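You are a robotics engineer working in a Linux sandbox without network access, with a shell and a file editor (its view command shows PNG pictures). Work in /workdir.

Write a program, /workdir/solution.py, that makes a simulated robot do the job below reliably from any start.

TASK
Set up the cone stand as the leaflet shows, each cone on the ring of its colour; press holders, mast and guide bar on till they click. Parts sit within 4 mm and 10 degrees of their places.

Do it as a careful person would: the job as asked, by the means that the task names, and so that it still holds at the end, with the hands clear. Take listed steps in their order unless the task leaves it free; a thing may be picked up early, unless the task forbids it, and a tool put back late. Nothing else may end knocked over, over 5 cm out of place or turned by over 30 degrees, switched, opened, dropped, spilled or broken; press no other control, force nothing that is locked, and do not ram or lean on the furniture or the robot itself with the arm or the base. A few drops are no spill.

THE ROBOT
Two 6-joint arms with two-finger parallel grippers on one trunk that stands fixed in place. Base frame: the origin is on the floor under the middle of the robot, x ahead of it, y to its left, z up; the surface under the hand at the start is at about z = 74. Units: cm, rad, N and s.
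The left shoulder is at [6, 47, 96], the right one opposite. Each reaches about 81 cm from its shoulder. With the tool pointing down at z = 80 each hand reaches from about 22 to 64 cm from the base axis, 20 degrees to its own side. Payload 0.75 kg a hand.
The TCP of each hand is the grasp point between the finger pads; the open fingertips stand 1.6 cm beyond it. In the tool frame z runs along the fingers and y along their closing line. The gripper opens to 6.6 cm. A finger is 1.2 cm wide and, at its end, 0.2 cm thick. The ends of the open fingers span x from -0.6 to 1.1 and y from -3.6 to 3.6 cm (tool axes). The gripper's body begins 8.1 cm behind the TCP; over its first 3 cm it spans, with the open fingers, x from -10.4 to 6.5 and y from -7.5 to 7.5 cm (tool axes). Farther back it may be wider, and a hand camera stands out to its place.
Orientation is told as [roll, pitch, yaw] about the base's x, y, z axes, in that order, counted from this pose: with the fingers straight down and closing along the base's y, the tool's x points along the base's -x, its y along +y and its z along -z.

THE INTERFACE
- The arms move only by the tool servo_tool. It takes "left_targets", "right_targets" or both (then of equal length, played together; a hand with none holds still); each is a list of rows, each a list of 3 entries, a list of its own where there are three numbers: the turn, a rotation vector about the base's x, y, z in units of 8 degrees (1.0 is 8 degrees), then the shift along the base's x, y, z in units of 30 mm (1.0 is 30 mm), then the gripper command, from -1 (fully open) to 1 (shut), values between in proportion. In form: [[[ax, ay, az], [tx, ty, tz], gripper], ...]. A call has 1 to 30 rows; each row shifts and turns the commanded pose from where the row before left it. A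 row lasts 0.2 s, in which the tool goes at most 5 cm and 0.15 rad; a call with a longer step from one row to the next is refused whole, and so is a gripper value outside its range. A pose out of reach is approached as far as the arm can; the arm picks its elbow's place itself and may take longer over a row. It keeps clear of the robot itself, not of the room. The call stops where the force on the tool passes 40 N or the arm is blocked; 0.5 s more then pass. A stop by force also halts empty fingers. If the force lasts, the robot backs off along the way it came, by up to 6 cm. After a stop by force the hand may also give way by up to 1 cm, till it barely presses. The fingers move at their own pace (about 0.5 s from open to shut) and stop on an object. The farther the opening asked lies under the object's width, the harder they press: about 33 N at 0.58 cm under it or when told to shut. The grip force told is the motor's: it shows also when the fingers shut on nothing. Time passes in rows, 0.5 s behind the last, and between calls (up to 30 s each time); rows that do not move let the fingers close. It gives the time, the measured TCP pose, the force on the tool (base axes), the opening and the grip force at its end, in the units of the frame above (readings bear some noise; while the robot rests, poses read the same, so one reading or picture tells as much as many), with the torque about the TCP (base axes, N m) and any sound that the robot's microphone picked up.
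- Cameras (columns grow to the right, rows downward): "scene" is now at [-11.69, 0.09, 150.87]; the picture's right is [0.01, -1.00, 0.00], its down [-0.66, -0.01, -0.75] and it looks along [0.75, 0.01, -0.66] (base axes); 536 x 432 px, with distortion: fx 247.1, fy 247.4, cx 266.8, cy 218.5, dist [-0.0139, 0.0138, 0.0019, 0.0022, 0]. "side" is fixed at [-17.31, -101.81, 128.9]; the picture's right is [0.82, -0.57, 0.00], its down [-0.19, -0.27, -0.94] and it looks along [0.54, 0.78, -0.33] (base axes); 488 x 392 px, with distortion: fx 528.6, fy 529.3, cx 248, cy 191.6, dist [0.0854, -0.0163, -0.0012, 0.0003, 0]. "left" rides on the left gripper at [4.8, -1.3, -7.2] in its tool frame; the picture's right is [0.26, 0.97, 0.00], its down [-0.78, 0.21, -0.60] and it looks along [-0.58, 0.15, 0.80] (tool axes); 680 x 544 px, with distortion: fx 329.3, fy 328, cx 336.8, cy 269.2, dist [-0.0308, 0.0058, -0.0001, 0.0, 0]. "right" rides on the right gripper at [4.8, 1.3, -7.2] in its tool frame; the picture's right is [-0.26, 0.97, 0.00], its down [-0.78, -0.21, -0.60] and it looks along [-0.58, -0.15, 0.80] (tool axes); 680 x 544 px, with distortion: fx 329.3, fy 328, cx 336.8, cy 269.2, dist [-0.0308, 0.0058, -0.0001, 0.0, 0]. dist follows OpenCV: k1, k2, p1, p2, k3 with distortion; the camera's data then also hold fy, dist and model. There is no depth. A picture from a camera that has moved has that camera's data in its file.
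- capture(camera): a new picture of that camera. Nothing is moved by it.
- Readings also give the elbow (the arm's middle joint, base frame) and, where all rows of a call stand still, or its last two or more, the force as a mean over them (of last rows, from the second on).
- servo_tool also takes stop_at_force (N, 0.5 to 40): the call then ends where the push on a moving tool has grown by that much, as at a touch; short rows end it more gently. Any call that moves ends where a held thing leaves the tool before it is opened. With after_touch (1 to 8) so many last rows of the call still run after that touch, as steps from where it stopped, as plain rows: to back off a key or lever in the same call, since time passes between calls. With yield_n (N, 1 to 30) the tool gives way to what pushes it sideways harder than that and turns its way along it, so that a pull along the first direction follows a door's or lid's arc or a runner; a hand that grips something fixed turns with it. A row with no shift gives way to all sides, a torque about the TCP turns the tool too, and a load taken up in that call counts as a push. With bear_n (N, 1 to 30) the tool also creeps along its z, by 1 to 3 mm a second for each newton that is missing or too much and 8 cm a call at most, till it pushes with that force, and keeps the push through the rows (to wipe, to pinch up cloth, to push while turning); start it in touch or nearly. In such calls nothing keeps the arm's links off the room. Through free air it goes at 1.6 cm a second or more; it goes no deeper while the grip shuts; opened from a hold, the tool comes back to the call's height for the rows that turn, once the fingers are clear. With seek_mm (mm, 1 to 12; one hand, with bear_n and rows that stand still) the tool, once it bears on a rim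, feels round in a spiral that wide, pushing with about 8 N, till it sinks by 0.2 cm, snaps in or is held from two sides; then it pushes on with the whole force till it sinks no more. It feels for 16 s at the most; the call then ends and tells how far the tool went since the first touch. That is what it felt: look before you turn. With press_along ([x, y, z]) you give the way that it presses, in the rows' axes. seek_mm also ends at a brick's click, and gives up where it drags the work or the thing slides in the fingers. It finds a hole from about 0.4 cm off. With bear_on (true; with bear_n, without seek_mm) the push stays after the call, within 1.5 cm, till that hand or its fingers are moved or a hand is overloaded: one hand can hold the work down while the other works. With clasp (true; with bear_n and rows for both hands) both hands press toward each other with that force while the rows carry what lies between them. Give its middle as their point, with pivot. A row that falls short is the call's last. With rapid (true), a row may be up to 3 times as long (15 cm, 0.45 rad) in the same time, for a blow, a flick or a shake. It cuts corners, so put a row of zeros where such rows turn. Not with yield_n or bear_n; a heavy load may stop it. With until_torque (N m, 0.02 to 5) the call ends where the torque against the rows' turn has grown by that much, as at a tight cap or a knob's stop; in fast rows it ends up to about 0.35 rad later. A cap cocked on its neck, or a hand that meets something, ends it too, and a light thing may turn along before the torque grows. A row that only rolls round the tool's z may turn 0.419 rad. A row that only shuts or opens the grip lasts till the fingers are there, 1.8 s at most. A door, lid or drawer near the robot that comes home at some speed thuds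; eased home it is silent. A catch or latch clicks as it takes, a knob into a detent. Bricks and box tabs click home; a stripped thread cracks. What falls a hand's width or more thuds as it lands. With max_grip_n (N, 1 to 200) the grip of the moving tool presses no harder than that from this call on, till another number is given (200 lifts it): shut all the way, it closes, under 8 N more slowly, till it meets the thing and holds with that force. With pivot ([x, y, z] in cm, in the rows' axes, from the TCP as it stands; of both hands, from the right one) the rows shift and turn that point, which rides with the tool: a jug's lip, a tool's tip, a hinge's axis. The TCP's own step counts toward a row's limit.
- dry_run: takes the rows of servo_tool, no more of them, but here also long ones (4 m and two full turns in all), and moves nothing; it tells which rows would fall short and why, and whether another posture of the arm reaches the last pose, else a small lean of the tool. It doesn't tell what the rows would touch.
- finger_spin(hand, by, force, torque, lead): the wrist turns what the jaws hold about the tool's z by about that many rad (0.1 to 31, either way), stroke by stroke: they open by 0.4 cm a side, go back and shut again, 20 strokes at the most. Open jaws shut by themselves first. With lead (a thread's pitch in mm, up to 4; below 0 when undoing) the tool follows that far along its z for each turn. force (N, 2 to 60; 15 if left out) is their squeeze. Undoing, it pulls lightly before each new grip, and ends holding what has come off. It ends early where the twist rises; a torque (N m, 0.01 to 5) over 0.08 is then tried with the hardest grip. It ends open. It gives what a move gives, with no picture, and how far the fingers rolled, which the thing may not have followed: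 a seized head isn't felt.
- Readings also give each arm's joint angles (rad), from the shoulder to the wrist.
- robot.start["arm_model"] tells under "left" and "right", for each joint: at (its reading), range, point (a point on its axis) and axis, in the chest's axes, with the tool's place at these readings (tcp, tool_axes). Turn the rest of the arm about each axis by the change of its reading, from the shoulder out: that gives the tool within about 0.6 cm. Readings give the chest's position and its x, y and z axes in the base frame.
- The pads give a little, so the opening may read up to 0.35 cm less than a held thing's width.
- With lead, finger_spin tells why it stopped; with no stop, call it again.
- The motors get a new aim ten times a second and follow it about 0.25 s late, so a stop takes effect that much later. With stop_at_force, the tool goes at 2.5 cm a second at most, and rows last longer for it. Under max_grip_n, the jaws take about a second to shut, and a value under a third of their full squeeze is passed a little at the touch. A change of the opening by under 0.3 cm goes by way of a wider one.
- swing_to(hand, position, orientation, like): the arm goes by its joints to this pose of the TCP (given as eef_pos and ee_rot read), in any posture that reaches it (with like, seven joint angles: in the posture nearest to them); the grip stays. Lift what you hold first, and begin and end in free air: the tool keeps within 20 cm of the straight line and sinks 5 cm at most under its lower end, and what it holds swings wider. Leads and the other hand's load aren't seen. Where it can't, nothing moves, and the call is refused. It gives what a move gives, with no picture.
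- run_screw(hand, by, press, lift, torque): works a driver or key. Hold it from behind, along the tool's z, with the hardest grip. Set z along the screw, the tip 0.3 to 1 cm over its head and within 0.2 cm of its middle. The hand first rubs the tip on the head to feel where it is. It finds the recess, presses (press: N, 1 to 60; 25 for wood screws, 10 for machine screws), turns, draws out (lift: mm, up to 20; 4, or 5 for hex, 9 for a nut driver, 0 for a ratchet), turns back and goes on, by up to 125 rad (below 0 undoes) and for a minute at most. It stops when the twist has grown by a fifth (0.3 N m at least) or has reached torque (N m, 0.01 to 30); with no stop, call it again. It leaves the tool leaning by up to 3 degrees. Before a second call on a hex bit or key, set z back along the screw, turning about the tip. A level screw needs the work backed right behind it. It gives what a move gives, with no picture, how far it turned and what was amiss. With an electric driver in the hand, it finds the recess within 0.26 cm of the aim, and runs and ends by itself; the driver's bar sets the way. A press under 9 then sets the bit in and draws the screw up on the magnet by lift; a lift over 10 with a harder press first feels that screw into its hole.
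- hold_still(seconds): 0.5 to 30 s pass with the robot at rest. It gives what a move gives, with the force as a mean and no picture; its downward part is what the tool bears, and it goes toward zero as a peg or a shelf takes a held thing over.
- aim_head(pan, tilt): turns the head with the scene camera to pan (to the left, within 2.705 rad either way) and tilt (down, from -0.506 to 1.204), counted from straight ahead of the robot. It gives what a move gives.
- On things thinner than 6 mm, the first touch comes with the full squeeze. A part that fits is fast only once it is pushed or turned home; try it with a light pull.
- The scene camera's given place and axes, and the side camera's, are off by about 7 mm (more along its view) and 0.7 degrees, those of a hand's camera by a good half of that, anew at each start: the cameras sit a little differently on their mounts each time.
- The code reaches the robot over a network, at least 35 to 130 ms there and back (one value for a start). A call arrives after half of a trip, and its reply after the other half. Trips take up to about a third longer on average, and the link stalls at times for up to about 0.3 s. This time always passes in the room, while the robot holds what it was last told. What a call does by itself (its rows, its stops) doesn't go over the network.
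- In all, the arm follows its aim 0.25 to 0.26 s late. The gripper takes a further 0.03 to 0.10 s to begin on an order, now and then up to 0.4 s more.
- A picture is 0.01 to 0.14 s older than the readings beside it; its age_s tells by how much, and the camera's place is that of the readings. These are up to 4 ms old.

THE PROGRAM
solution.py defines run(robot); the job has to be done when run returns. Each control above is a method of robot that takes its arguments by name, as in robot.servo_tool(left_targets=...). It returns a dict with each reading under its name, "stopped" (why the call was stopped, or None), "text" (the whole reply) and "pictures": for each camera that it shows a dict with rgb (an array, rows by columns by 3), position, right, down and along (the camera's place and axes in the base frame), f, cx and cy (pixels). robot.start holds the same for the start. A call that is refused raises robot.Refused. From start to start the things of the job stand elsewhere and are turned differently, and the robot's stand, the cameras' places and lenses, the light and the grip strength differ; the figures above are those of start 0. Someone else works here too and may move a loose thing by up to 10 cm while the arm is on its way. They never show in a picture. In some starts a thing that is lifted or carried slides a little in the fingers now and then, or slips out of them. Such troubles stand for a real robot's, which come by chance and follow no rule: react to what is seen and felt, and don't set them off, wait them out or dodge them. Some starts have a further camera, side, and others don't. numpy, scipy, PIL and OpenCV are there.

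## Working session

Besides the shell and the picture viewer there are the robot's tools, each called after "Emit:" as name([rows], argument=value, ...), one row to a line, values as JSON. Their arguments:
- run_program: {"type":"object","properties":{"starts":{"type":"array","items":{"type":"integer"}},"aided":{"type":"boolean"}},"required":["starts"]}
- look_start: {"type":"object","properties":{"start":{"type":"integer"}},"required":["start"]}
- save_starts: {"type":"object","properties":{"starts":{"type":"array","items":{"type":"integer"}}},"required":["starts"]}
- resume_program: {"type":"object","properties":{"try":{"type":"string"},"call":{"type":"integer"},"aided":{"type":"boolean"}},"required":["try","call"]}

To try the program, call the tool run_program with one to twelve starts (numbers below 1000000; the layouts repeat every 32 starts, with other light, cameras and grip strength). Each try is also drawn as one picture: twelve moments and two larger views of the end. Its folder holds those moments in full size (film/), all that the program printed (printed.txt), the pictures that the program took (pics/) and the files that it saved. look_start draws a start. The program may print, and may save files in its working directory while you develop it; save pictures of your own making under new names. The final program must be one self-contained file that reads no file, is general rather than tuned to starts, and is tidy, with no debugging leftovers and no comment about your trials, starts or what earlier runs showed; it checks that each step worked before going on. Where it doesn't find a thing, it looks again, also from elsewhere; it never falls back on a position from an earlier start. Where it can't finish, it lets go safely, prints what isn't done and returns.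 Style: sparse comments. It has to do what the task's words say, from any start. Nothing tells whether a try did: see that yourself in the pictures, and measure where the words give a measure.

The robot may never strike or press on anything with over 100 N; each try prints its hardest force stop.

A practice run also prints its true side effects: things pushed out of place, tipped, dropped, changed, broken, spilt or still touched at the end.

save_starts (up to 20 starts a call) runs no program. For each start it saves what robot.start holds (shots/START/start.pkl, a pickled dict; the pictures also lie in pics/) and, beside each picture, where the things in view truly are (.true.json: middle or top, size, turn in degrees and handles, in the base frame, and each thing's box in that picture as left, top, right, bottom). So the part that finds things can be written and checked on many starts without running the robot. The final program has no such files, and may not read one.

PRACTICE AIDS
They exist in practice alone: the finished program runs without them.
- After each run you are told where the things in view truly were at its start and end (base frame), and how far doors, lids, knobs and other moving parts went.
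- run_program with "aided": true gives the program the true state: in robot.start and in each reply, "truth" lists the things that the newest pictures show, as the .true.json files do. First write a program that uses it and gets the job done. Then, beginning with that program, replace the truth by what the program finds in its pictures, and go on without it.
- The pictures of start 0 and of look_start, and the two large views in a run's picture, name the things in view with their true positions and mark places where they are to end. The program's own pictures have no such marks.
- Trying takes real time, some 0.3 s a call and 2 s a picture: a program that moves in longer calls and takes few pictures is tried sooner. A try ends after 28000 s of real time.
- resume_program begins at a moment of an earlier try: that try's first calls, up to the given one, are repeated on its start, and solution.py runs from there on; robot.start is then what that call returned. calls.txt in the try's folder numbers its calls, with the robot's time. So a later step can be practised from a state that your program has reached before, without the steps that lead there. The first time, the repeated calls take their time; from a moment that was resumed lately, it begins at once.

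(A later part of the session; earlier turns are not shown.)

View /workdir/v/a.png

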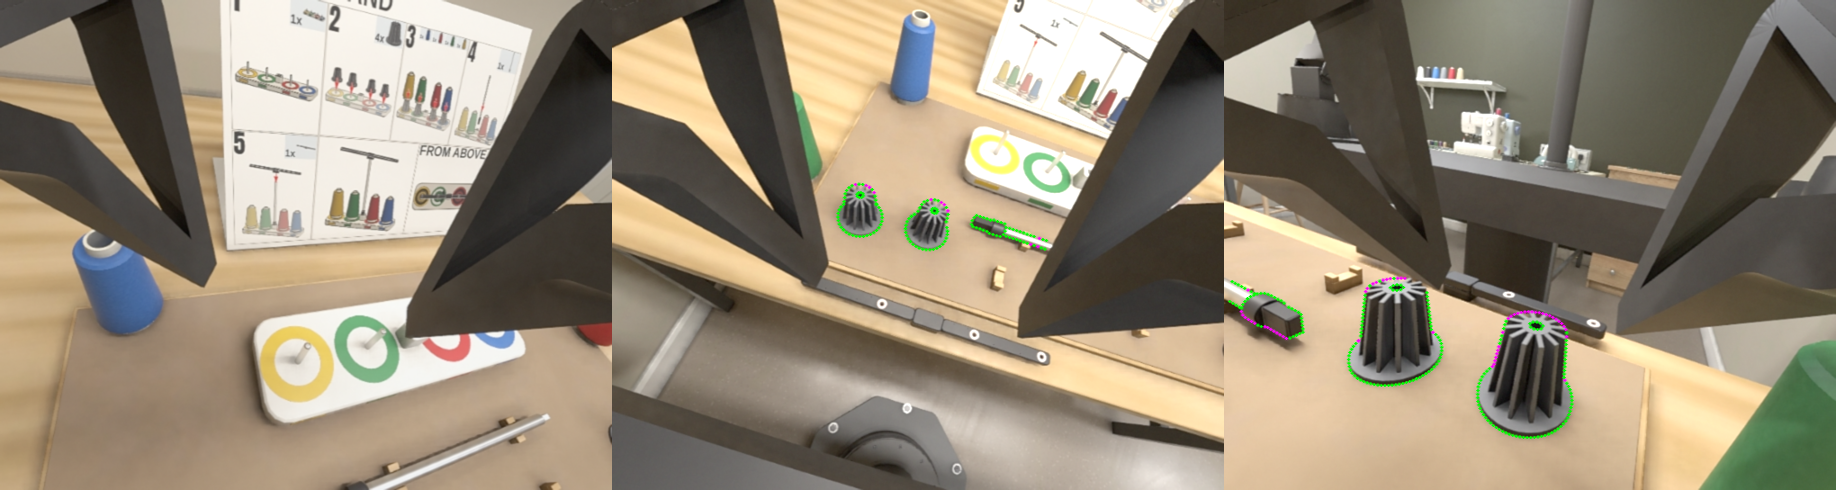

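```bash
cd /workdir && md5sum solution.py final_c.py && wc -l src/*.py && cat src/h_job.py
```

```text
5779b31a56cdb39b5db61a134bc663eb  solution.py
5779b31a56cdb39b5db61a134bc663eb  final_c.py
    82 src/a_math.py
   312 src/b_vision.py
   140 src/c_models.py
   136 src/c_parts.py
   284 src/d_arm.py
   118 src/e_space.py
   208 src/f_plan.py
   276 src/g_find.py
   333 src/h_job.py
   482 src/i_job.py
  2371 total


# ---------------------------------------------------------------- seeing and moving

class Rig:
    """Both arms with their cameras, and what they know of the room."""

    def __init__(self, robot):
        self.robot, self.errors = robot, Errors()
        self.left, self.right = self.arms = [Arm(robot, name, self.errors) for name in ("left", "right")]
        self.left.other, self.right.other, self.right.heard = self.right, self.left, self.left.heard
        self.holders = [Part("a holder", HOLDER_KIND, HOLDER, "dark") for _ in COLOURS]
        self.cones = [Part(f"the {colour} cone", CONE_KIND, cone_model(colour), colour) for colour in COLOURS]
        self.mast, self.bar = Part("the mast", MAST_KIND, MAST, "steel"), Part("the guide bar", BAR_KIND, BAR, "dark")
        self.parts = self.holders + self.cones + [self.mast, self.bar]
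        self.room = Room(self.errors, self.parts)
        self.head_error, self.head_gain = pose(), 1.0
        self.base_touched = self.base_lost = False

    def lose(self, part):
        for arm in self.arms:
            if arm.load is part:
                arm.load = None
        part.forget()
        self.room.unsure = True

    def hiders(self, arm, parts):
        return [(p.pieces, p.T) for p in parts if p.known] + [(a.cover(), a.tool()) for a in self.arms if a is not arm]

    def around(self, part, arm=None):
        """The models that may hide some of a part from that arm's camera."""
        return self.hiders(arm, [p for p in self.parts if p is not part]) + [(BASE + BASE_BODY, self.errors.frame())]

    def stand(self):
        """The base and what is fitted to it, as one model."""
        return BASE + [piece.moved(p.local, 0.15) for p in self.holders + self.cones if p.fitted
                       for piece in p.pieces if piece.look != "grey"]

    def unseen(self, view, arm, look):
        """Masks what is no table, or shows something known that might be taken for a part of that look."""
        mask = leaflet_mask(view, self.room.leaflet, look)
        alike = [p for p in BASE if p.look in (look, "any", "darker")] + BASE_BODY * (look in ("steel", "odd"))
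        things = [(alike, self.errors.frame()), (PLATFORM, self.head_error)]
        for pieces, T in things + [(p.pieces, p.T) for p in self.parts if p.known]:
            view.paint(mask, pieces, T)
        for a in self.arms:
            for centre, radius in list(zip(*self.room.standing(a)))[-7 if a is arm else 0:]:
                if view.depth(centre) > radius:
                    at, size = view.project(centre).clip(-9e3, 9e3), (radius + 1) * view.K[0, 0] / view.depth(centre)
                    cv2.circle(mask, at.astype(int).tolist(), int(size), 1, -1)
        pixels = np.stack(np.meshgrid(np.arange(0, view.width, 4), np.arange(0, view.height, 4)), -1)
        x, y, _ = apply(inv(self.room.board), view.at_height(pixels, TABLE_Z)).T
        beside = ((x < -19.3) | (x > 60) | (np.abs(y) > 67)).astype(np.uint8).reshape(pixels.shape[:2])
        beside = cv2.resize(beside, None, fx=4, fy=4)[:view.height, :view.width]
        return grown(mask, 0.3 * view.K[0, 0] / (view.eye[2] - BOARD_Z) + 1.5) | view.blocked | beside

    def shift_room(self, D):
        """Keeps the room in step with a better idea of where the untouched base stands."""
        self.room.board, self.room.leaflet, self.head_error = D @ self.room.board, D @ self.room.leaflet, D @ self.head_error
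        for part in self.parts:
            if part.loose:
                part.put(D @ part.T)

    def sight_base(self, arm, view):
        """Learns from the base in a hand's picture. None if too little of it should show."""
        B, model = self.errors.frame(), self.stand()
        others = self.hiders(arm, [p for p in self.parts if not (p.fitted and p.kind.round)])
        X = outline(view, model, B, others)[0]
        if len(X) < 60:
            return None
        cov = moved_cov(self.errors.base_cov(arm), B[:3, :3] @ X.mean(0))
        reach = np.clip(3 * np.sqrt(np.trace(cov[:3, :3])) * view.K[0, 0] / view.depth(apply(B, X.mean(0))), 6, 75)
        for reach in (reach, 50) if reach < 30 else (reach,):
            start = best_shift(view, model, B, others, reach) if reach > 8 else B
            steps = (20, 14, 9, 5, 3, 2, 2) if reach > 20 else (7, 4, 2, 2)
            fit = fit_model(view, model, start, spread(2, 4), others, steps, B)
            if fit.support > 0.55 and fit.count > 45:
                doubt = 2 * np.linalg.inv(fit.info) + moved_cov(np.linalg.inv(spread(0.025, 0.12)), -B[:3, :3] @ X.mean(0))
                learnt = self.errors.learn(arm, fit.T, doubt)
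                if not learnt and fit.support > 0.7 and fit.count > 100:
                    self.base_touched = True
                    self.errors.doubt_base(1.5, 5)
                    self.errors.moved_far(arm)
                    learnt = self.errors.learn(arm, fit.T, doubt)
                if not self.base_touched:
                    self.shift_room(self.errors.frame() @ inv(B))
                view.T = arm.tool() @ arm.mount
                return learnt
        self.base_lost = self.base_lost or (len(X) > 250 and fit.support < 0.35)
        return False

    def in_socket(self, T):
        return np.linalg.norm(apply(inv(self.errors.frame()), T[:3, 3])) < SOCKET_HEIGHT + 0.4

    def measure(self, part, view, arm, doubts, needed=0.45):
        """Fits a part, allowing for ever more doubt (cm, degrees). None if too little of it should show."""
        T, others = part.T, self.around(part, arm)
        pieces = UPRIGHT_MAST if part is self.mast and abs(T[2, 2]) > 0.9 else part.pieces
        X = outline(view, pieces, T, others)[0]
        if len(X) < 25:
            return None
        lever, best = X.mean(0), Fit(T, None)

        def refit(start, shift, twist):
            axes, cov = np.kron(np.eye(2), start[:3, :3]), part.cov + moved_cov(np.linalg.inv(spread(shift, twist)), -lever)
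            reach = 2 * np.sqrt(np.trace(moved_cov(cov, lever)[:3, :3])) * view.K[0, 0] / view.depth(apply(T, lever))
            fit = search_model(view, pieces, start, np.linalg.inv(axes @ cov @ axes.T), others, np.clip(reach, 4, 60))
            plain = fit.count > 100 and fit.support > 0.8
            return fit if plain or (fit.count >= 18 and filled(view, pieces, fit.T, others) > 0.4) else Fit(start, None)

        def better(fit, least):
            return fit if fit.support > max(best.support + 0.08, least) else best

        for shift, twist in doubts:
            if best.support < 0.7:
                best = better(refit(T, shift, twist), 0)
        if part is self.bar or (part is self.mast and part.bearer not in (arm, self.errors)):
            axis = EZ if part is self.mast else EY
            worth, marks = lengthwise(view, pieces, best.T, others, axis)
            starts = [] if marks > 0.85 and best.support > 0.7 else likely_slides(view, pieces, T, others, axis)
            if part is self.mast and foot_shown(view, best.T, others) < 0:
                starts = likely_slides(view, pieces, best.T @ END_FOR_END, others, axis) + starts
            for start in starts:
                fit = refit(start, 0.3, 3)
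                more, marks = lengthwise(view, pieces, fit.T, others, axis)
                if more > worth + 12 and marks > 0.6 and fit.support > 0.65:
                    best, worth = fit, more
        pinch = part.bearer.tool() @ pose(PINCH) if part.bearer in self.arms else None
        if pinch is not None and part.kind is CONE_KIND:
            cover = coverage(view, part)
            for start in likely_holds(T, pinch, cover):
                if best.support < 0.6 or cover(start) > cover(best.T):
                    fit = refit(start, 0.5, 5)
                    if fit.support > needed and fit.support + cover(fit.T) / 30 > best.support + cover(best.T) / 30 + 0.08:
                        best = fit
        elif pinch is not None and best.support < 0.6:
            for swing in (8, -8, 17, -17, 27, -27, 38, -38):
                if best.support < 0.8:
                    best = better(refit(swung(T, pinch, swing), 0.6, 6), 0.65)
        moved = part.loose and not part.kind.round and np.linalg.norm(apply(best.T, lever) - apply(T, lever)) > 1.5
        if best.support < needed or moved:
            if part.loose and len(X) > 40 and filled(view, pieces, T, others) < 0.2:
                self.lose(part)
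            return False
        if part is self.bar and hub_shown(view, best.T, others) < 0.8:
            fit = refit(best.T @ UPSIDE_DOWN, 0.3, 8)
            if hub_shown(view, fit.T, others) > hub_shown(view, best.T, others) + 0.2 and fit.support > best.support - 0.05:
                best = fit
        twist = foot_turn(view, best.T, others) if part is self.mast and not self.in_socket(best.T) else 0
        if abs(twist) > 3 * DEG:
            fit = refit(best.T @ pose(R=about(2, twist)), 0.3, 1.5)
            best = fit if fit.support > best.support - 0.1 else best
        axes = np.kron(np.eye(2), best.T[:3, :3])
        part.put(best.T, part.bearer)
        part.cov, part.viewer = axes.T @ np.linalg.inv(best.info) @ axes, arm
        return True

    def look(self, arm, *wanted):
        """Takes a hand's picture and learns from it; its found tells which parts were about where expected."""
        view = arm.capture()
        view.base, view.found = self.sight_base(arm, view), {}
        for part in self.parts:
            if part.known and part.bearer is arm:
                view.found[part] = self.measure(part, view, arm, [(0.05, 0.7), (0.3, 4), (0.8, 12)])
            elif part.known and part.bearer is arm.other and part.viewer is arm:
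                view.found[part] = self.measure(part, view, arm, [(0.08, 0.3), (0.3, 2), (0.9, 10)])
            elif part.known and (part in wanted or part.bearer is arm.other):
                view.found[part] = self.measure(part, view, arm, [(0.3, 2), (0.9, 10)])
            elif part.loose and view.depth(part.middle) < 35:
                view.found[part] = self.measure(part, view, arm, [(0.25 if view.base else 0.5, 1.5)])
        return view

    def check(self, arm, went):
        if arm.load and arm.gap < 0.25:
            part = arm.load
            self.lose(part)
            raise Trouble(f"{part.name} slipped out of the hand")
        if not went:
            raise Trouble(f"the {arm.name} arm was stopped: {arm.stopped or 'out of reach'}")

    def travel(self, arm, goal, tries=2):
        if arm.ease(goal) < -0.3:
            raise Trouble(f"the {arm.name} arm can't reach")
        for margin in (2.0, 1.3, 0.7):
            chain = self.room.route(arm, goal, margin)
            if chain is not None:
                break
        else:
            if goal is PARKED or not tries:
                raise Trouble(f"no free way for the {arm.name} arm")
            self.travel(arm, PARKED)
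            return self.travel(arm, goal, tries - 1)
        path = []
        for a, b in zip(chain, chain[1:]):
            count = int(np.abs((b - a) * [1.5, 1.5, 1.2, 0.8, 0.8, 0.6]).max() / (0.07 if arm.load else 0.1)) + 3
            ramp = np.cumsum(np.minimum(np.minimum(np.arange(count), np.arange(count)[::-1]) + 1, 3))
            path += list(a + (b - a) * (ramp / ramp[-1])[:, None])
        went = arm.follow(path)
        if np.abs(chain[-1] - chain[0]).max() > 0.12:
            self.errors.moved_far(arm)
            if arm.load:
                arm.load.viewer = None
        if not (went or arm.stopped) and tries:
            return self.travel(arm, goal, tries - 1)
        self.check(arm, went)

    def slide(self, arm, *goals, pace=1.2, free=True):
        """Goes along straight lines through the poses."""
        path = np.concatenate([arm.line(b, pace, a) for a, b in zip((None,) + goals, goals)])
        if arm.ease(path).min() < min(arm.ease(arm.q), -0.25) - 0.05 or np.abs(np.diff(path, axis=0)).max(initial=0) > 0.5:
            raise Trouble(f"the {arm.name} arm can't reach")
        self.check(arm, arm.follow(path, free))
        if free and np.linalg.norm(between(arm.tool(), goals[-1])[:3]) > 1.8:
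            raise Trouble(f"the {arm.name} hand was held up")

    def park(self, arm):
        if np.abs(arm.q - PARKED).max() > 0.1:
            arm.opening = 0 if arm.load else OPEN
            self.travel(arm, PARKED)

    def viewpoint(self, arm, points, distance, along, insist=1.0, later=None):
        arm.opening = 0 if arm.load else OPEN
        q = plan_view(self.room, arm, points, distance, np.array(along, float), insist, later)
        if q is None:
            raise Trouble(f"no place for the {arm.name} camera")
        return q

    def view(self, arm, points, distance, along, *wanted):
        self.travel(arm, self.viewpoint(arm, points, distance, along))
        return self.look(arm, *wanted)

    def calibrate(self, arm):
        """Finds how the hand's camera truly sits, trying again before another background if need be."""
        pic = self.robot.start.get("pictures", {}).get(arm.name)
        for waist in (0.3, 0, 0.6, None):
            view = View(pic or self.robot.capture(camera=arm.name)["pictures"][arm.name])
            arm.mount, support = find_mount(view, arm.told, arm.gap)
            if support > 0.6 or waist is None:
                break
            pic = None
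            self.travel(arm, PARKED + [waist, 0, 0, 0, 0, 0])

    def overview(self, tilt=0.88):
        """The head camera's picture, with the arms out of the way."""
        for arm in self.arms[::-1]:
            self.park(arm)
        self.robot.aim_head(pan=0, tilt=tilt)
        view = View(self.robot.capture(camera="scene")["pictures"]["scene"], self.head_gain)
        view.T = self.head_error @ view.read
        return view

    def find_base(self):
        """Finds the base anywhere, and at first the board and the leaflet too; then both hands look at it."""
        for tilt in (0.88, 0.7, 1.05):
            view = self.overview(tilt)
            B = guess_base(view)
            if B is not None:
                break
        else:
            raise Trouble("the base wasn't found")
        B = fit_model(view, BASE, B, spread((1, 1, 0.05), (0.1, 0.1, 3)), (), (3, 2, 2)).T
        self.errors.place_base(B, 1.5, 1.5)
        if self.room.board is None:
            board = find_board(view, B)
            self.head_gain = colour_gain(view, board)
            self.room.leaflet, self.room.board = find_leaflet(view.regained(self.head_gain), board), board
        else:
            self.base_touched = True
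        self.base_lost, seen = False, 0
        for arm in self.arms:
            self.park(arm.other)
            for middle, distance, along in ((-9, 30, (0.3, 0.2 * arm.side, -1)), (-7, 19, (0.5, arm.side, -0.75))):
                points = np.concatenate([ring(3, 0, arm.side * middle + y, 5) for y in both(0.15 * distance)])
                view = self.view(arm, apply(self.errors.frame(), points), distance, along)
                seen += bool(view.base)
                if distance > 25:
                    arm.gain = colour_gain(view, self.room.board)
                    self.identify(view.regained(arm.gain), arm)
        if seen < 2:
            self.base_lost = True
            raise Trouble("the hands didn't see the base")

    def identify(self, view, arm):
        """Finds, in a hand's picture, the missing parts that it shows whole."""
        glimpsed = view.blank()
        for group in [[cone] for cone in self.cones] + [self.holders, [self.bar], [self.mast]]:
            missing = [part for part in group if not part.known]
            if not missing:
                continue
            part = missing[0]
            unseen = self.unseen(view, arm, part.look) | grown(glimpsed, 4)
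            for fit in find_part(view, self.room, part, self.around(part, arm), unseen, len(missing)):
                P = apply(fit.T, part.kind.shell[:, :3])
                shown = view.open_at(view.project(P), 6)
                whole = shown.mean() > 0.95 if part.kind.round else shown.mean() > 0.75 and shown[[0, 19]].all()
                if missing and fit.support > 0.55 and fit.count > 22:
                    missing[0].suspect(fit.T)
                    if whole and view.depth(P).mean() < 55:
                        missing[0].put(fit.T)
                        missing.pop(0).blur(0.35, 4)
                view.paint(glimpsed, part.pieces, fit.T)
        self.room.unsure = self.room.unsure and not all(part.known for part in self.parts)

    def search(self, needed):
        """Looks for missing parts where the head camera or a hint points, then all over. Gives the needed ones not found."""
        scene = self.overview()
        for attempt, (distance, lean) in enumerate(((28, 0.15), (22, -0.3), (33, 0.4))):
            self.room.unsure = True
            looked = np.zeros((1, 3))
            for _ in range(14):
                if all(part.known for part in (needed if attempt else self.parts)):
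                    break
                clues = find_clues(scene, self.unseen(scene, None, "odd"))
                clues += [part.hint for part in self.parts if not part.known and part.hint is not None]
                if attempt == 2:
                    clues += [apply(self.room.board, ring(9, 1, y, 8) + x * EX) for y in (40, 14, -14, -40) for x in (-8, 14)]
                clues = [c for c in clues if np.linalg.norm(looked - c.mean(0), axis=1).min() > 3]
                if not clues:
                    break
                middle = self.errors.x[1]
                last = self.left if np.abs(self.left.q - PARKED).max() > 0.1 else self.right
                clue = next((c for c in clues if (c[:, 1].mean() - middle) * last.side < 8), clues[0])
                arm = last if (clue[:, 1].mean() - middle) * last.side < 8 else last.other
                looked = np.r_[looked, [clue.mean(0)]]
                self.park(arm.other)
                points = np.r_[clue, 1.3 * clue - 0.3 * clue.mean(0), ring(4, n=8) + clue.mean(0)]
                arm.opening = OPEN
                q = plan_view(self.room, arm, points, distance, np.array([lean, 0.2 * arm.side, -1]))
                if q is not None:
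                    self.travel(arm, q)
                    self.identify(self.look(arm), arm)
        self.room.unsure = False
        return [part for part in needed if not part.known]
```

```bash
cd /workdir && cat src/i_job.py
```

```text
# ---------------------------------------------------------------- the job

PATIENCE = 7
HOVER = 0.9


class Job(Rig):
    def __init__(self, robot):
        super().__init__(robot)
        for cone, y in zip(self.cones, PIN_Y.values()):
            cone.seat = pose([0, y, 0.28])
        self.mast.seat, self.bar.seat = pose([0, 0, 0.2]), pose([0, 0, 0.2 + MAST_LENGTH - TIP_LENGTH])
        self.stages = [self.holders, self.cones, [self.mast], [self.bar]]
        self.current, self.offered, self.offers = None, None, 0

    def seat(self, part):
        return self.errors.frame() @ part.seat

    def offset(self, part):
        return part.T[:3, 3] - self.seat(part)[:3, 3]

    def askew(self, part):
        return part.kind.differ(part.T[:3, :3], self.seat(part)[:3, :3])

    def raised(self, part, height, aside=(0, 0)):
        """The tool's pose that has the part so far above its seat."""
        return shifted(self.seat(part), np.r_[aside, height]) @ inv(part.local)

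    def clicked(self):
        """Whether the part last offered has snapped home and not popped off again."""
        sounds = re.findall("snap|click|pop", " ".join(self.left.heard))
        return bool(sounds) and sounds[-1] != "pop"

    def wishes(self, arm, part):
        return rate_seats(self.room, arm, part, self.seat(part)).max(1)

    def choose_holder(self):
        """Pairs the loose holders with the free pins, and gives the one that is easiest to fit."""
        holders = [h for h in self.holders if not h.fitted]
        seats = [pose(y * EY) for y in PIN_Y.values() if not any(h.fitted and h.seat[1, 3] == y for h in self.holders)]
        scores = np.full((len(holders), len(seats)), -10.0)
        for arm in self.arms:
            here = np.array([rate_picks(self.room, arm, h).max(1) for h in holders])
            there = np.array([rate_seats(self.room, arm, holders[0], self.errors.frame() @ s).max(1) for s in seats])
            scores = np.maximum(scores, (here[:, None] + there).max(2))
        scores -= [[np.linalg.norm(h.middle - apply(self.errors.frame(), s[:3, 3])) / 100 for s in seats] for h in holders]
        i, j = max(zip(*linear_sum_assignment(scores, maximize=True)), key=lambda pair: scores[pair])
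        holders[i].seat = seats[j]
        return holders[i]

    def choose_cone(self):
        """The cone that the others, once fitted, would hamper most."""
        cones = [c for c in self.cones if not c.fitted]

        def hampered(cone):
            others = [(c.kind.solids, self.seat(c)) for c in cones if c is not cone]
            here, scores = np.array([rate_picks(self.room, arm, cone).max(1) for arm in self.arms]), []
            for more in ([], others):
                there = np.array([rate_seats(self.room, arm, cone, self.seat(cone), more).max(1) for arm in self.arms])
                scores.append(max((here + there).max(), here.max() + there.max() - 2.5, -1))
            return 1.05 * scores[0] - scores[1] - 0.02 * abs(cone.seat[1, 3])

        return max(cones, key=hampered)

    def choose_grip(self, part):
        """The arm and grip that get a part to its seat: at once, by way of the other hand, or with a stop between."""
        kind, options = part.kind, []
        there = {arm: self.wishes(arm, part) for arm in self.arms}
        here = {arm: rate_picks(self.room, arm, part) for arm in self.arms}
        for arm in self.arms:
            here[arm] += 0.2 * min(part.mishaps, 4) * self.room.random.normal(size=here[arm].shape)
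            for scores in (here[arm] + there[arm][:, None], here[arm] - 10):
                options += [(scores[g, k], arm, g, k) for g, k in best_first(scores, 1)]
        for arm in self.arms if kind is not HOLDER_KIND else ():
            for g, in best_first(np.where(kind.firm, here[arm].max(1), -np.inf), 48):
                k = here[arm][g].argmax()
                if here[arm][g, k] + there[arm.other].max() - 2 > max(option[0] for option in options) + 0.2:
                    plan = plan_handover(self.room, arm, part, kind.turns[k] @ kind.grips[g], there[arm.other])
                    if plan:
                        options.append((here[arm][g, k] + there[arm.other][plan[2]] - 2, arm, g, k))
        if not options:
            return None
        score, arm, g, k = max(options, key=lambda option: option[0])
        return score, arm, kind.turns[k] @ kind.grips[g]

    def take(self, arm, part, grip):
        """Grips a part, lying or held out, after a look from close by. False if it has to be planned anew."""
        kind, planned = part.kind, part.T @ grip
        giver = part.bearer if part.bearer in self.arms else None
        arm.opening = kind.wide
        self.travel(arm, arm.solve(backed(planned, BACK)))
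        view = self.look(arm, part)
        if view.found.get(part) is False and giver:
            raise Trouble(f"{part.name} wasn't seen in the other hand")
        if view.found.get(part) is False and part.mishaps < 3:
            part.mishaps += 1
            self.lose(part)
        if self.room.unsure:
            self.identify(view, arm)
        if not part.known:
            return False
        goal = part.T @ grip
        miss = np.linalg.norm(between(planned, goal).reshape(2, 3), axis=1)
        way = arm.solve(np.array([backed(goal, d) for d in (0, 2, 4.5)]))
        if self.room.clearance(arm, way, arm.gap, self.room.obstacles([part])).min() < -0.4 \
                or (miss > ([2.5, 20 * DEG] if giver else [1.2, 10 * DEG])).any():
            return False
        self.slide(arm, backed(goal, 4.5), backed(goal, 1.2))
        self.slide(arm, goal, pace=0.6, free=kind.is_firm(grip))
        if arm.settle(goal, 0.3, 2) > 1.0:
            raise Trouble(f"the hand didn't get to {part.name}")
        arm.grip(0)
        if arm.gap < 0.25:
            arm.grip(kind.wide)
            if not giver:
                self.lose(part)
            raise Trouble(f"the hand missed {part.name}")
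        part.put(part.T, arm)
        part.local[1, 3] -= apply(part.local, apply(grip, PINCH))[1]
        part.blur(0.25, 3)
        arm.load, self.offers = part, 0
        if giver:
            giver.load = None
            giver.grip(kind.wide)
            self.slide(giver, backed(giver.tool(), 5))
        else:
            on_seat = part.seat is not None and np.linalg.norm(self.offset(part)) < kind.entry + 1
            self.slide(arm, shifted(arm.tool(), (kind.entry + 2 if on_seat else 4.5) * EZ))
        self.check(arm, True)
        return True

    def pick(self, part):
        """Takes a part, or else a neighbour that is in the way of the fingers."""
        choice = self.choose_grip(part)
        if choice:
            _, arm, grip = choice
            self.park(arm.other)
            return self.take(arm, part, grip)
        near = [p for p in self.parts if p.loose and p is not part and distances([(p.kind.solids, p.T)], part.middle, 20) < 9]
        if any(np.isfinite(rate_picks(self.room, arm, part, near)).any() for arm in self.arms):
            for other in sorted(near, key=lambda p: np.linalg.norm(p.middle - part.middle)):
                for arm in self.arms:
                    for g, k in best_first(rate_picks(self.room, arm, other), 1):
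                        self.park(arm.other)
                        return self.take(arm, other, other.kind.turns[k] @ other.kind.grips[g])
        try:
            self.shove(part)
        finally:
            self.lose(part)
        raise Trouble(f"no grip on {part.name}")

    def shove(self, part):
        """Pushes a part toward a place where the fingers can get round it."""
        plan = plan_shove(self.room, self.arms, part)
        if plan is None:
            return
        arm, start, shift = plan
        planned = part.middle
        self.park(arm.other)
        arm.opening = 0
        self.travel(arm, arm.solve(shifted(start, 5 * EZ)))
        if self.look(arm, part).found.get(part):
            start = shifted(start, (part.middle - planned) * [1, 1, 0])
            self.slide(arm, shifted(start, 1.5 * EZ))
            self.slide(arm, start, shifted(start, shift), pace=0.5, free=False)
            self.slide(arm, shifted(arm.tool(), 5 * EZ - unit(shift)), free=False)

    def release(self, arm, part, T, bearer=None):
        arm.send([arm.q] * 2)
        arm.grip(max(part.kind.narrow, min(arm.gap + 1.5, OPEN)))
        arm.load = None
        part.put(T, bearer)
        self.slide(arm, backed(arm.tool(), 4.5), pace=0.8)

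    def set_down(self, arm, part):
        """Puts a part down in a free place, if possible one from which it can go straight to its seat."""
        there = {a: self.wishes(a, part) for a in self.arms} if part is self.current else {arm: np.zeros(1)}
        held, taker = part.local, max(there, key=lambda a: there[a].max() + (a is arm))
        for lean in (0, 0.25, 0.5, 0.9):
            rests = plan_rests(self.room, arm, part, taker, lean)
            if rests:
                break
        else:
            raise Trouble(f"no place to put {part.name} down")

        def worth(T):
            part.put(T)
            return max((rate_picks(self.room, a, part) + there[a][:, None]).max() for a in there)

        T = max(rests, key=worth)
        part.mishaps += 1
        part.bearer, part.local = arm, held
        self.park(arm.other)
        self.travel(arm, arm.solve(shifted(T @ inv(held), 4 * EZ)))
        self.look(arm)
        for goal in shifted(T @ inv(part.local), np.array([2.8, 1.7, 0.7, -0.25])[:, None] * EZ):
            self.slide(arm, goal, pace=0.5, free=False)
            if arm.tool()[2, 3] > goal[2, 3] + 0.8:
                break
        part.blur(0.3, 3)
        self.release(arm, part, T)

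    def hand_over(self, giver, part):
        """Passes a part to the other hand so that it can be fitted from there. False if there is no such way."""
        kind, taker = part.kind, giver.other
        if kind is HOLDER_KIND or not kind.is_firm(inv(part.local)):
            return False
        self.park(taker)
        plan = plan_handover(self.room, giver, part, inv(part.local), self.wishes(taker, part))
        if plan is None and np.isfinite(self.wishes(giver, part)).any():
            plan = plan_handover(self.room, giver, part, inv(part.local), np.where(kind.firm, kind.likings, -np.inf))
        if plan is None:
            return False
        _, q, g, k = plan
        self.travel(giver, q)
        self.look(giver)
        if not self.take(taker, part, kind.turns[k] @ kind.grips[g]):
            raise Trouble(f"{part.name} wasn't where the other hand expected it")
        return True

    def watch(self, arm, part, aslant):
        """Brings the free hand's camera before the place where the part meets its seat."""
        B, mouth = self.errors.frame(), self.seat(part)[:3, 3] + part.kind.entry * EZ
        points = mouth + np.concatenate([ring(0.7, z, n=4) for z in (-0.5, 1, 2.5)])
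        if part is self.bar:
            along = (1, 1.2 * arm.side, -0.75) if aslant else (1, 0, -0.4)
        else:
            along = (1, 0.5 * arm.side, -1.3) if aslant else (1, 0, -0.4)
            rings = sorted(PIN_Y.values(), key=lambda y: abs(y - part.seat[1, 3]))[:2]
            points = np.r_[points, apply(B, np.concatenate([ring(3.4, 0, y, 6) for y in rings]))]
        lowered = arm.other.solve(self.raised(part, 0))
        self.travel(arm, self.viewpoint(arm, points, 17, along, 3, lowered))

    def aligned(self, arm, part):
        """Looks at the held part and its seat. False unless both were seen."""
        view = self.look(arm)
        if part is not self.bar:
            return bool(view.base and view.found.get(part))
        seen = self.measure(self.mast, view, arm, [(0.12, 0.1), (0.5, 0.1)], 0.68)
        part.seat[:2, 3] = apply(self.mast.local, MAST_LENGTH * EZ)[:2]
        return bool(seen and view.found.get(part))

    def lower(self, arm, part, aside):
        """Lowers the part into the mouth of its seat by the shoulder alone, so that no other joint's play spoils the aim."""
        for left in range(6, -1, -1):
            miss, J = self.offset(part) - np.r_[aside, part.kind.entry], arm.jacobian(part.T[:3, 3])[:3, :3]
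            rise = J[:, 1] / J[2, 1]
            if not left or np.linalg.norm(miss - miss[2] * rise) < (0.14 if part.kind.round else 0.09):
                break
            step = np.linalg.solve(J, HOVER * rise - miss)
            self.check(arm, arm.follow([arm.q + np.r_[step * (np.abs(step) > JITTER[:3] / 2), 0, 0, 0]]))
        goal = arm.q - (miss[2] + 0.8) / J[2, 1] * np.eye(6)[1]
        self.check(arm, arm.follow(stretch(arm.q, goal, 0.3 * DEG)[1:], free=False))
        for force in (4, 8):
            if not self.clicked() and self.offset(part)[2] > part.kind.entry - 0.55:
                self.check(arm, arm.push(arm.q, force, part.T[:3, 3]))

    def enter(self, arm, part):
        """Brings the part over its seat and into the mouth of it. Gives the arm whose camera watches."""
        kind, eye = part.kind, arm
        if part is self.bar:
            self.settle_in(self.mast)
        self.travel(arm, arm.solve(self.raised(part, kind.entry + 2)))
        for attempt, aside in enumerate(((0, 0), (0, 0), (0, 0), (0.25, 0), (-0.25, 0), (0, 0.2), (0, -0.2))):
            seen = self.aligned(arm, part) and kind.round and part.mishaps + attempt < 2
            for aslant in (True, False):
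                if not (seen and kind.round):
                    eye = arm.other
                    self.watch(eye, part, aslant)
                    seen = self.aligned(eye, part) or seen
            if self.base_lost:
                raise Trouble("the base isn't where it was")
            if not seen and part.mishaps < 2:
                raise Trouble(f"{part.name} wasn't seen over its seat")
            if self.askew(part) > 20 * DEG:
                raise Trouble(f"{part.name} has turned in the hand")
            self.base_touched = True
            self.slide(arm, self.raised(part, kind.entry + HOVER + 0.1, aside), pace=0.6)
            if not kind.round:
                self.aligned(eye, part)
            self.lower(arm, part, aside)
            self.errors.doubt_base(0.15, 0.4)
            if self.clicked():
                return eye
            self.aligned(eye, part)
            miss = self.offset(part)
            if miss[2] < kind.entry - 0.4 and np.hypot(*miss[:2]) < 0.7 and self.askew(part) < 12 * DEG:
                return eye
            self.slide(arm, shifted(arm.tool(), (kind.entry + 1.6 - miss[2]) * EZ), pace=0.6, free=False)
        raise Trouble(f"{part.name} didn't find its seat")

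    def straightened(self, arm, part, height):
        """The tool's pose that has an entered part so far above its seat, as nearly straight as the arm can reach."""
        aside = self.offset(part)[:2] * (not part.kind.round)
        way = between(part.T, shifted(self.seat(part), np.r_[aside, height]))
        tools = [nudge(part.T, np.r_[way[:3], share * way[3:]]) @ inv(part.local) for share in (1, 0.7, 0.4, 0)]
        return next((T for T in tools if arm.ease(arm.solve(T)) > -0.2), tools[-1])

    def resists(self, arm, part):
        """Whether a part that is all the way home stays there under a light pull."""
        height = self.offset(part)[2]
        if abs(height) > 0.17:
            return False
        self.check(arm, arm.push(arm.q, -5, part.T[:3, 3]))
        return self.offset(part)[2] < height + 0.15

    def press(self, arm, part, eye):
        """Pushes straight down, harder each time, till the part is home. True if it is fast there."""
        kind = part.kind
        self.slide(arm, self.straightened(arm, part, min(0.3 * kind.clicks, self.offset(part)[2])), pace=0.45, free=False)
        for force in (4, 8, 13, 19, 26) if kind.clicks else (3, 7):
            if self.clicked() or (not kind.clicks and self.offset(part)[2] < 0.15):
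                break
            if force > 10:
                arm.send([arm.q] * 2)
                if self.aligned(eye, part) and force > 15 and self.resists(arm, part):
                    return True
            if self.offset(part)[2] < -0.7 or self.askew(part) > 12 * DEG:
                break
            self.check(arm, arm.push(arm.solve(self.straightened(arm, part, 0)), force, part.T[:3, 3]) or not arm.stopped)
        return self.clicked()

    def insert(self, arm, part):
        kind = part.kind
        self.park(arm.other)
        self.offered = part
        arm.heard.clear()
        try:
            eye = self.enter(arm, part)
            fast = self.clicked() or self.press(arm, part, eye)
        except Trouble:
            fast = kind.clicks and self.clicked()
            if not fast:
                raise
        self.errors.doubt_base(*((0.5, 1.2) if kind.clicks else (0.2, 0.5)))
        if kind.clicks and not fast:
            part.blur(0.5, 4)
            raise Trouble(f"{part.name} didn't click")
        part.fitted = kind.clicks
        arm.heard.clear()
        self.release(arm, part, self.seat(part), self.errors)
        self.settle_in(part)
        if not (kind.clicks or self.inspect(part, arm)):
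            raise Trouble(f"{part.name} doesn't sit right")

    def settle_in(self, part):
        part.put(self.seat(part), self.errors)
        part.cov = None
        part.blur(0.1, 0.7)

    def inspect(self, part, arm=None):
        """Looks at a seat. A part found there counts as loose unless it sits right and, if it should, has clicked."""
        part.fitted, self.offered = False, None
        seat, fast = self.seat(part), self.clicked() or not part.kind.clicks
        self.left.heard.clear()
        for attempt in range(0 if arm else 1, 3):
            self.settle_in(part)
            if attempt:
                arm = self.right if (seat[1, 3] < 0) == (attempt == 1) else self.left
                self.park(arm.other)
                points = apply(seat, part.kind.shell[::2, :3])
                view = self.view(arm, points, 14 + part.kind.length / 2, (1, 0.3 * arm.side, -0.5), part)
            else:
                view = self.look(arm, part)
            miss = self.offset(part)
            if view.found[part] and fast and np.hypot(*miss[:2]) < 0.55 and miss[2] < 0.4 and angle(part.T[:3, 2], EZ) < 7 * DEG:
                self.settle_in(part)
                part.fitted = True
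                return True
            if view.found[part] and attempt:
                part.put(part.T)
                return False
        self.lose(part)
        return False

    def deliver(self, arm, part):
        """Does the next thing with a held part."""
        self.look(arm)
        self.offers += 1
        if part is not self.current or self.offers > 3:
            return self.set_down(arm, part)
        turn = best_turn(self.room, arm, part, self.seat(part)) if part.kind.is_steady(inv(part.local)) else None
        if turn is not None:
            part.seat = part.seat @ turn
            self.insert(arm, part)
        elif not self.hand_over(arm, part):
            self.set_down(arm, part)

    def withdraw(self, arm):
        """Gets a hand out of a tight place after a step has failed."""
        if arm.load and arm.gap < 0.25:
            self.lose(arm.load)
        part, T = arm.load, arm.tool()
        grip, shell = (inv(part.local), part.kind.shell) if part else (None, None)
        if self.room.clearance(arm, arm.q[None], arm.gap, self.room.bodies([part]), grip, shell)[0] > 1:
            return
        if not part and arm.gap < 3:
            arm.grip(3)
        for way in [backed(T, 6)] * (part is None) + [shifted(T, height * EZ) for height in (6, 4, 3, 2.3, 1.7)]:
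            if arm.ease(arm.solve(way)) > -0.25:
                arm.follow(arm.line(way, 0.8), free=False)
                return

    def review(self):
        """Checks that the cones are still on; their place is all that holds them."""
        scene = self.overview()
        for cone in self.cones:
            if filled(scene, cone.pieces, cone.T, self.around(cone)) < 0.6:
                self.inspect(cone)
        for arm in self.arms:
            self.park(arm)
        return all(cone.fitted for cone in self.cones)

    def step(self):
        """Does the next thing that is due. True when all is done."""
        stage = next((stage for stage in self.stages if not all(p.fitted for p in stage)), None)
        holding = [arm for arm in self.arms if arm.load]
        if self.room.board is None or self.base_lost:
            self.find_base()
        elif holding:
            self.deliver(holding[0], holding[0].load)
        elif self.offered and not self.offered.known:
            self.inspect(self.offered)
        elif stage is None:
            return self.review()
        elif self.room.unsure or not all(part.known for part in stage):
            missing = self.search(stage)
            if missing:
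                self.offered = self.current
                raise Trouble(f"{missing[0].name} wasn't found")
        else:
            self.current = (self.choose_holder() if stage is self.holders else
                            self.choose_cone() if stage is self.cones else stage[0])
            self.pick(self.current)
        return False

    def work(self):
        for arm in self.arms:
            self.calibrate(arm)
        failures = 0
        for _ in range(110):
            count = sum(part.fitted for part in self.parts)
            try:
                if self.step():
                    return
                failures *= sum(part.fitted for part in self.parts) <= count
            except Exception as trouble:
                print("Trouble:", trouble)
                failures += 1
                if self.current:
                    self.current.mishaps += 1
                for arm in self.arms:
                    self.withdraw(arm)
                if failures > PATIENCE:
                    return

    def finish(self):
        """Puts down what is still held and takes the hands away."""
        self.current = None
        for arm in self.arms:
            for _ in range(3):
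                try:
                    if arm.load:
                        self.set_down(arm, arm.load)
                    self.park(arm)
                    break
                except Exception as trouble:
                    print("Trouble:", trouble)
                    self.withdraw(arm)


def run(robot):
    job = Job(robot)
    try:
        job.work()
    except Exception as trouble:
        print("Trouble:", trouble)
    job.finish()
    undone = [part.name for part in job.parts if not part.fitted]
    print("Not fitted: " + ", ".join(undone) if undone else "The cone stand is set up.")
```

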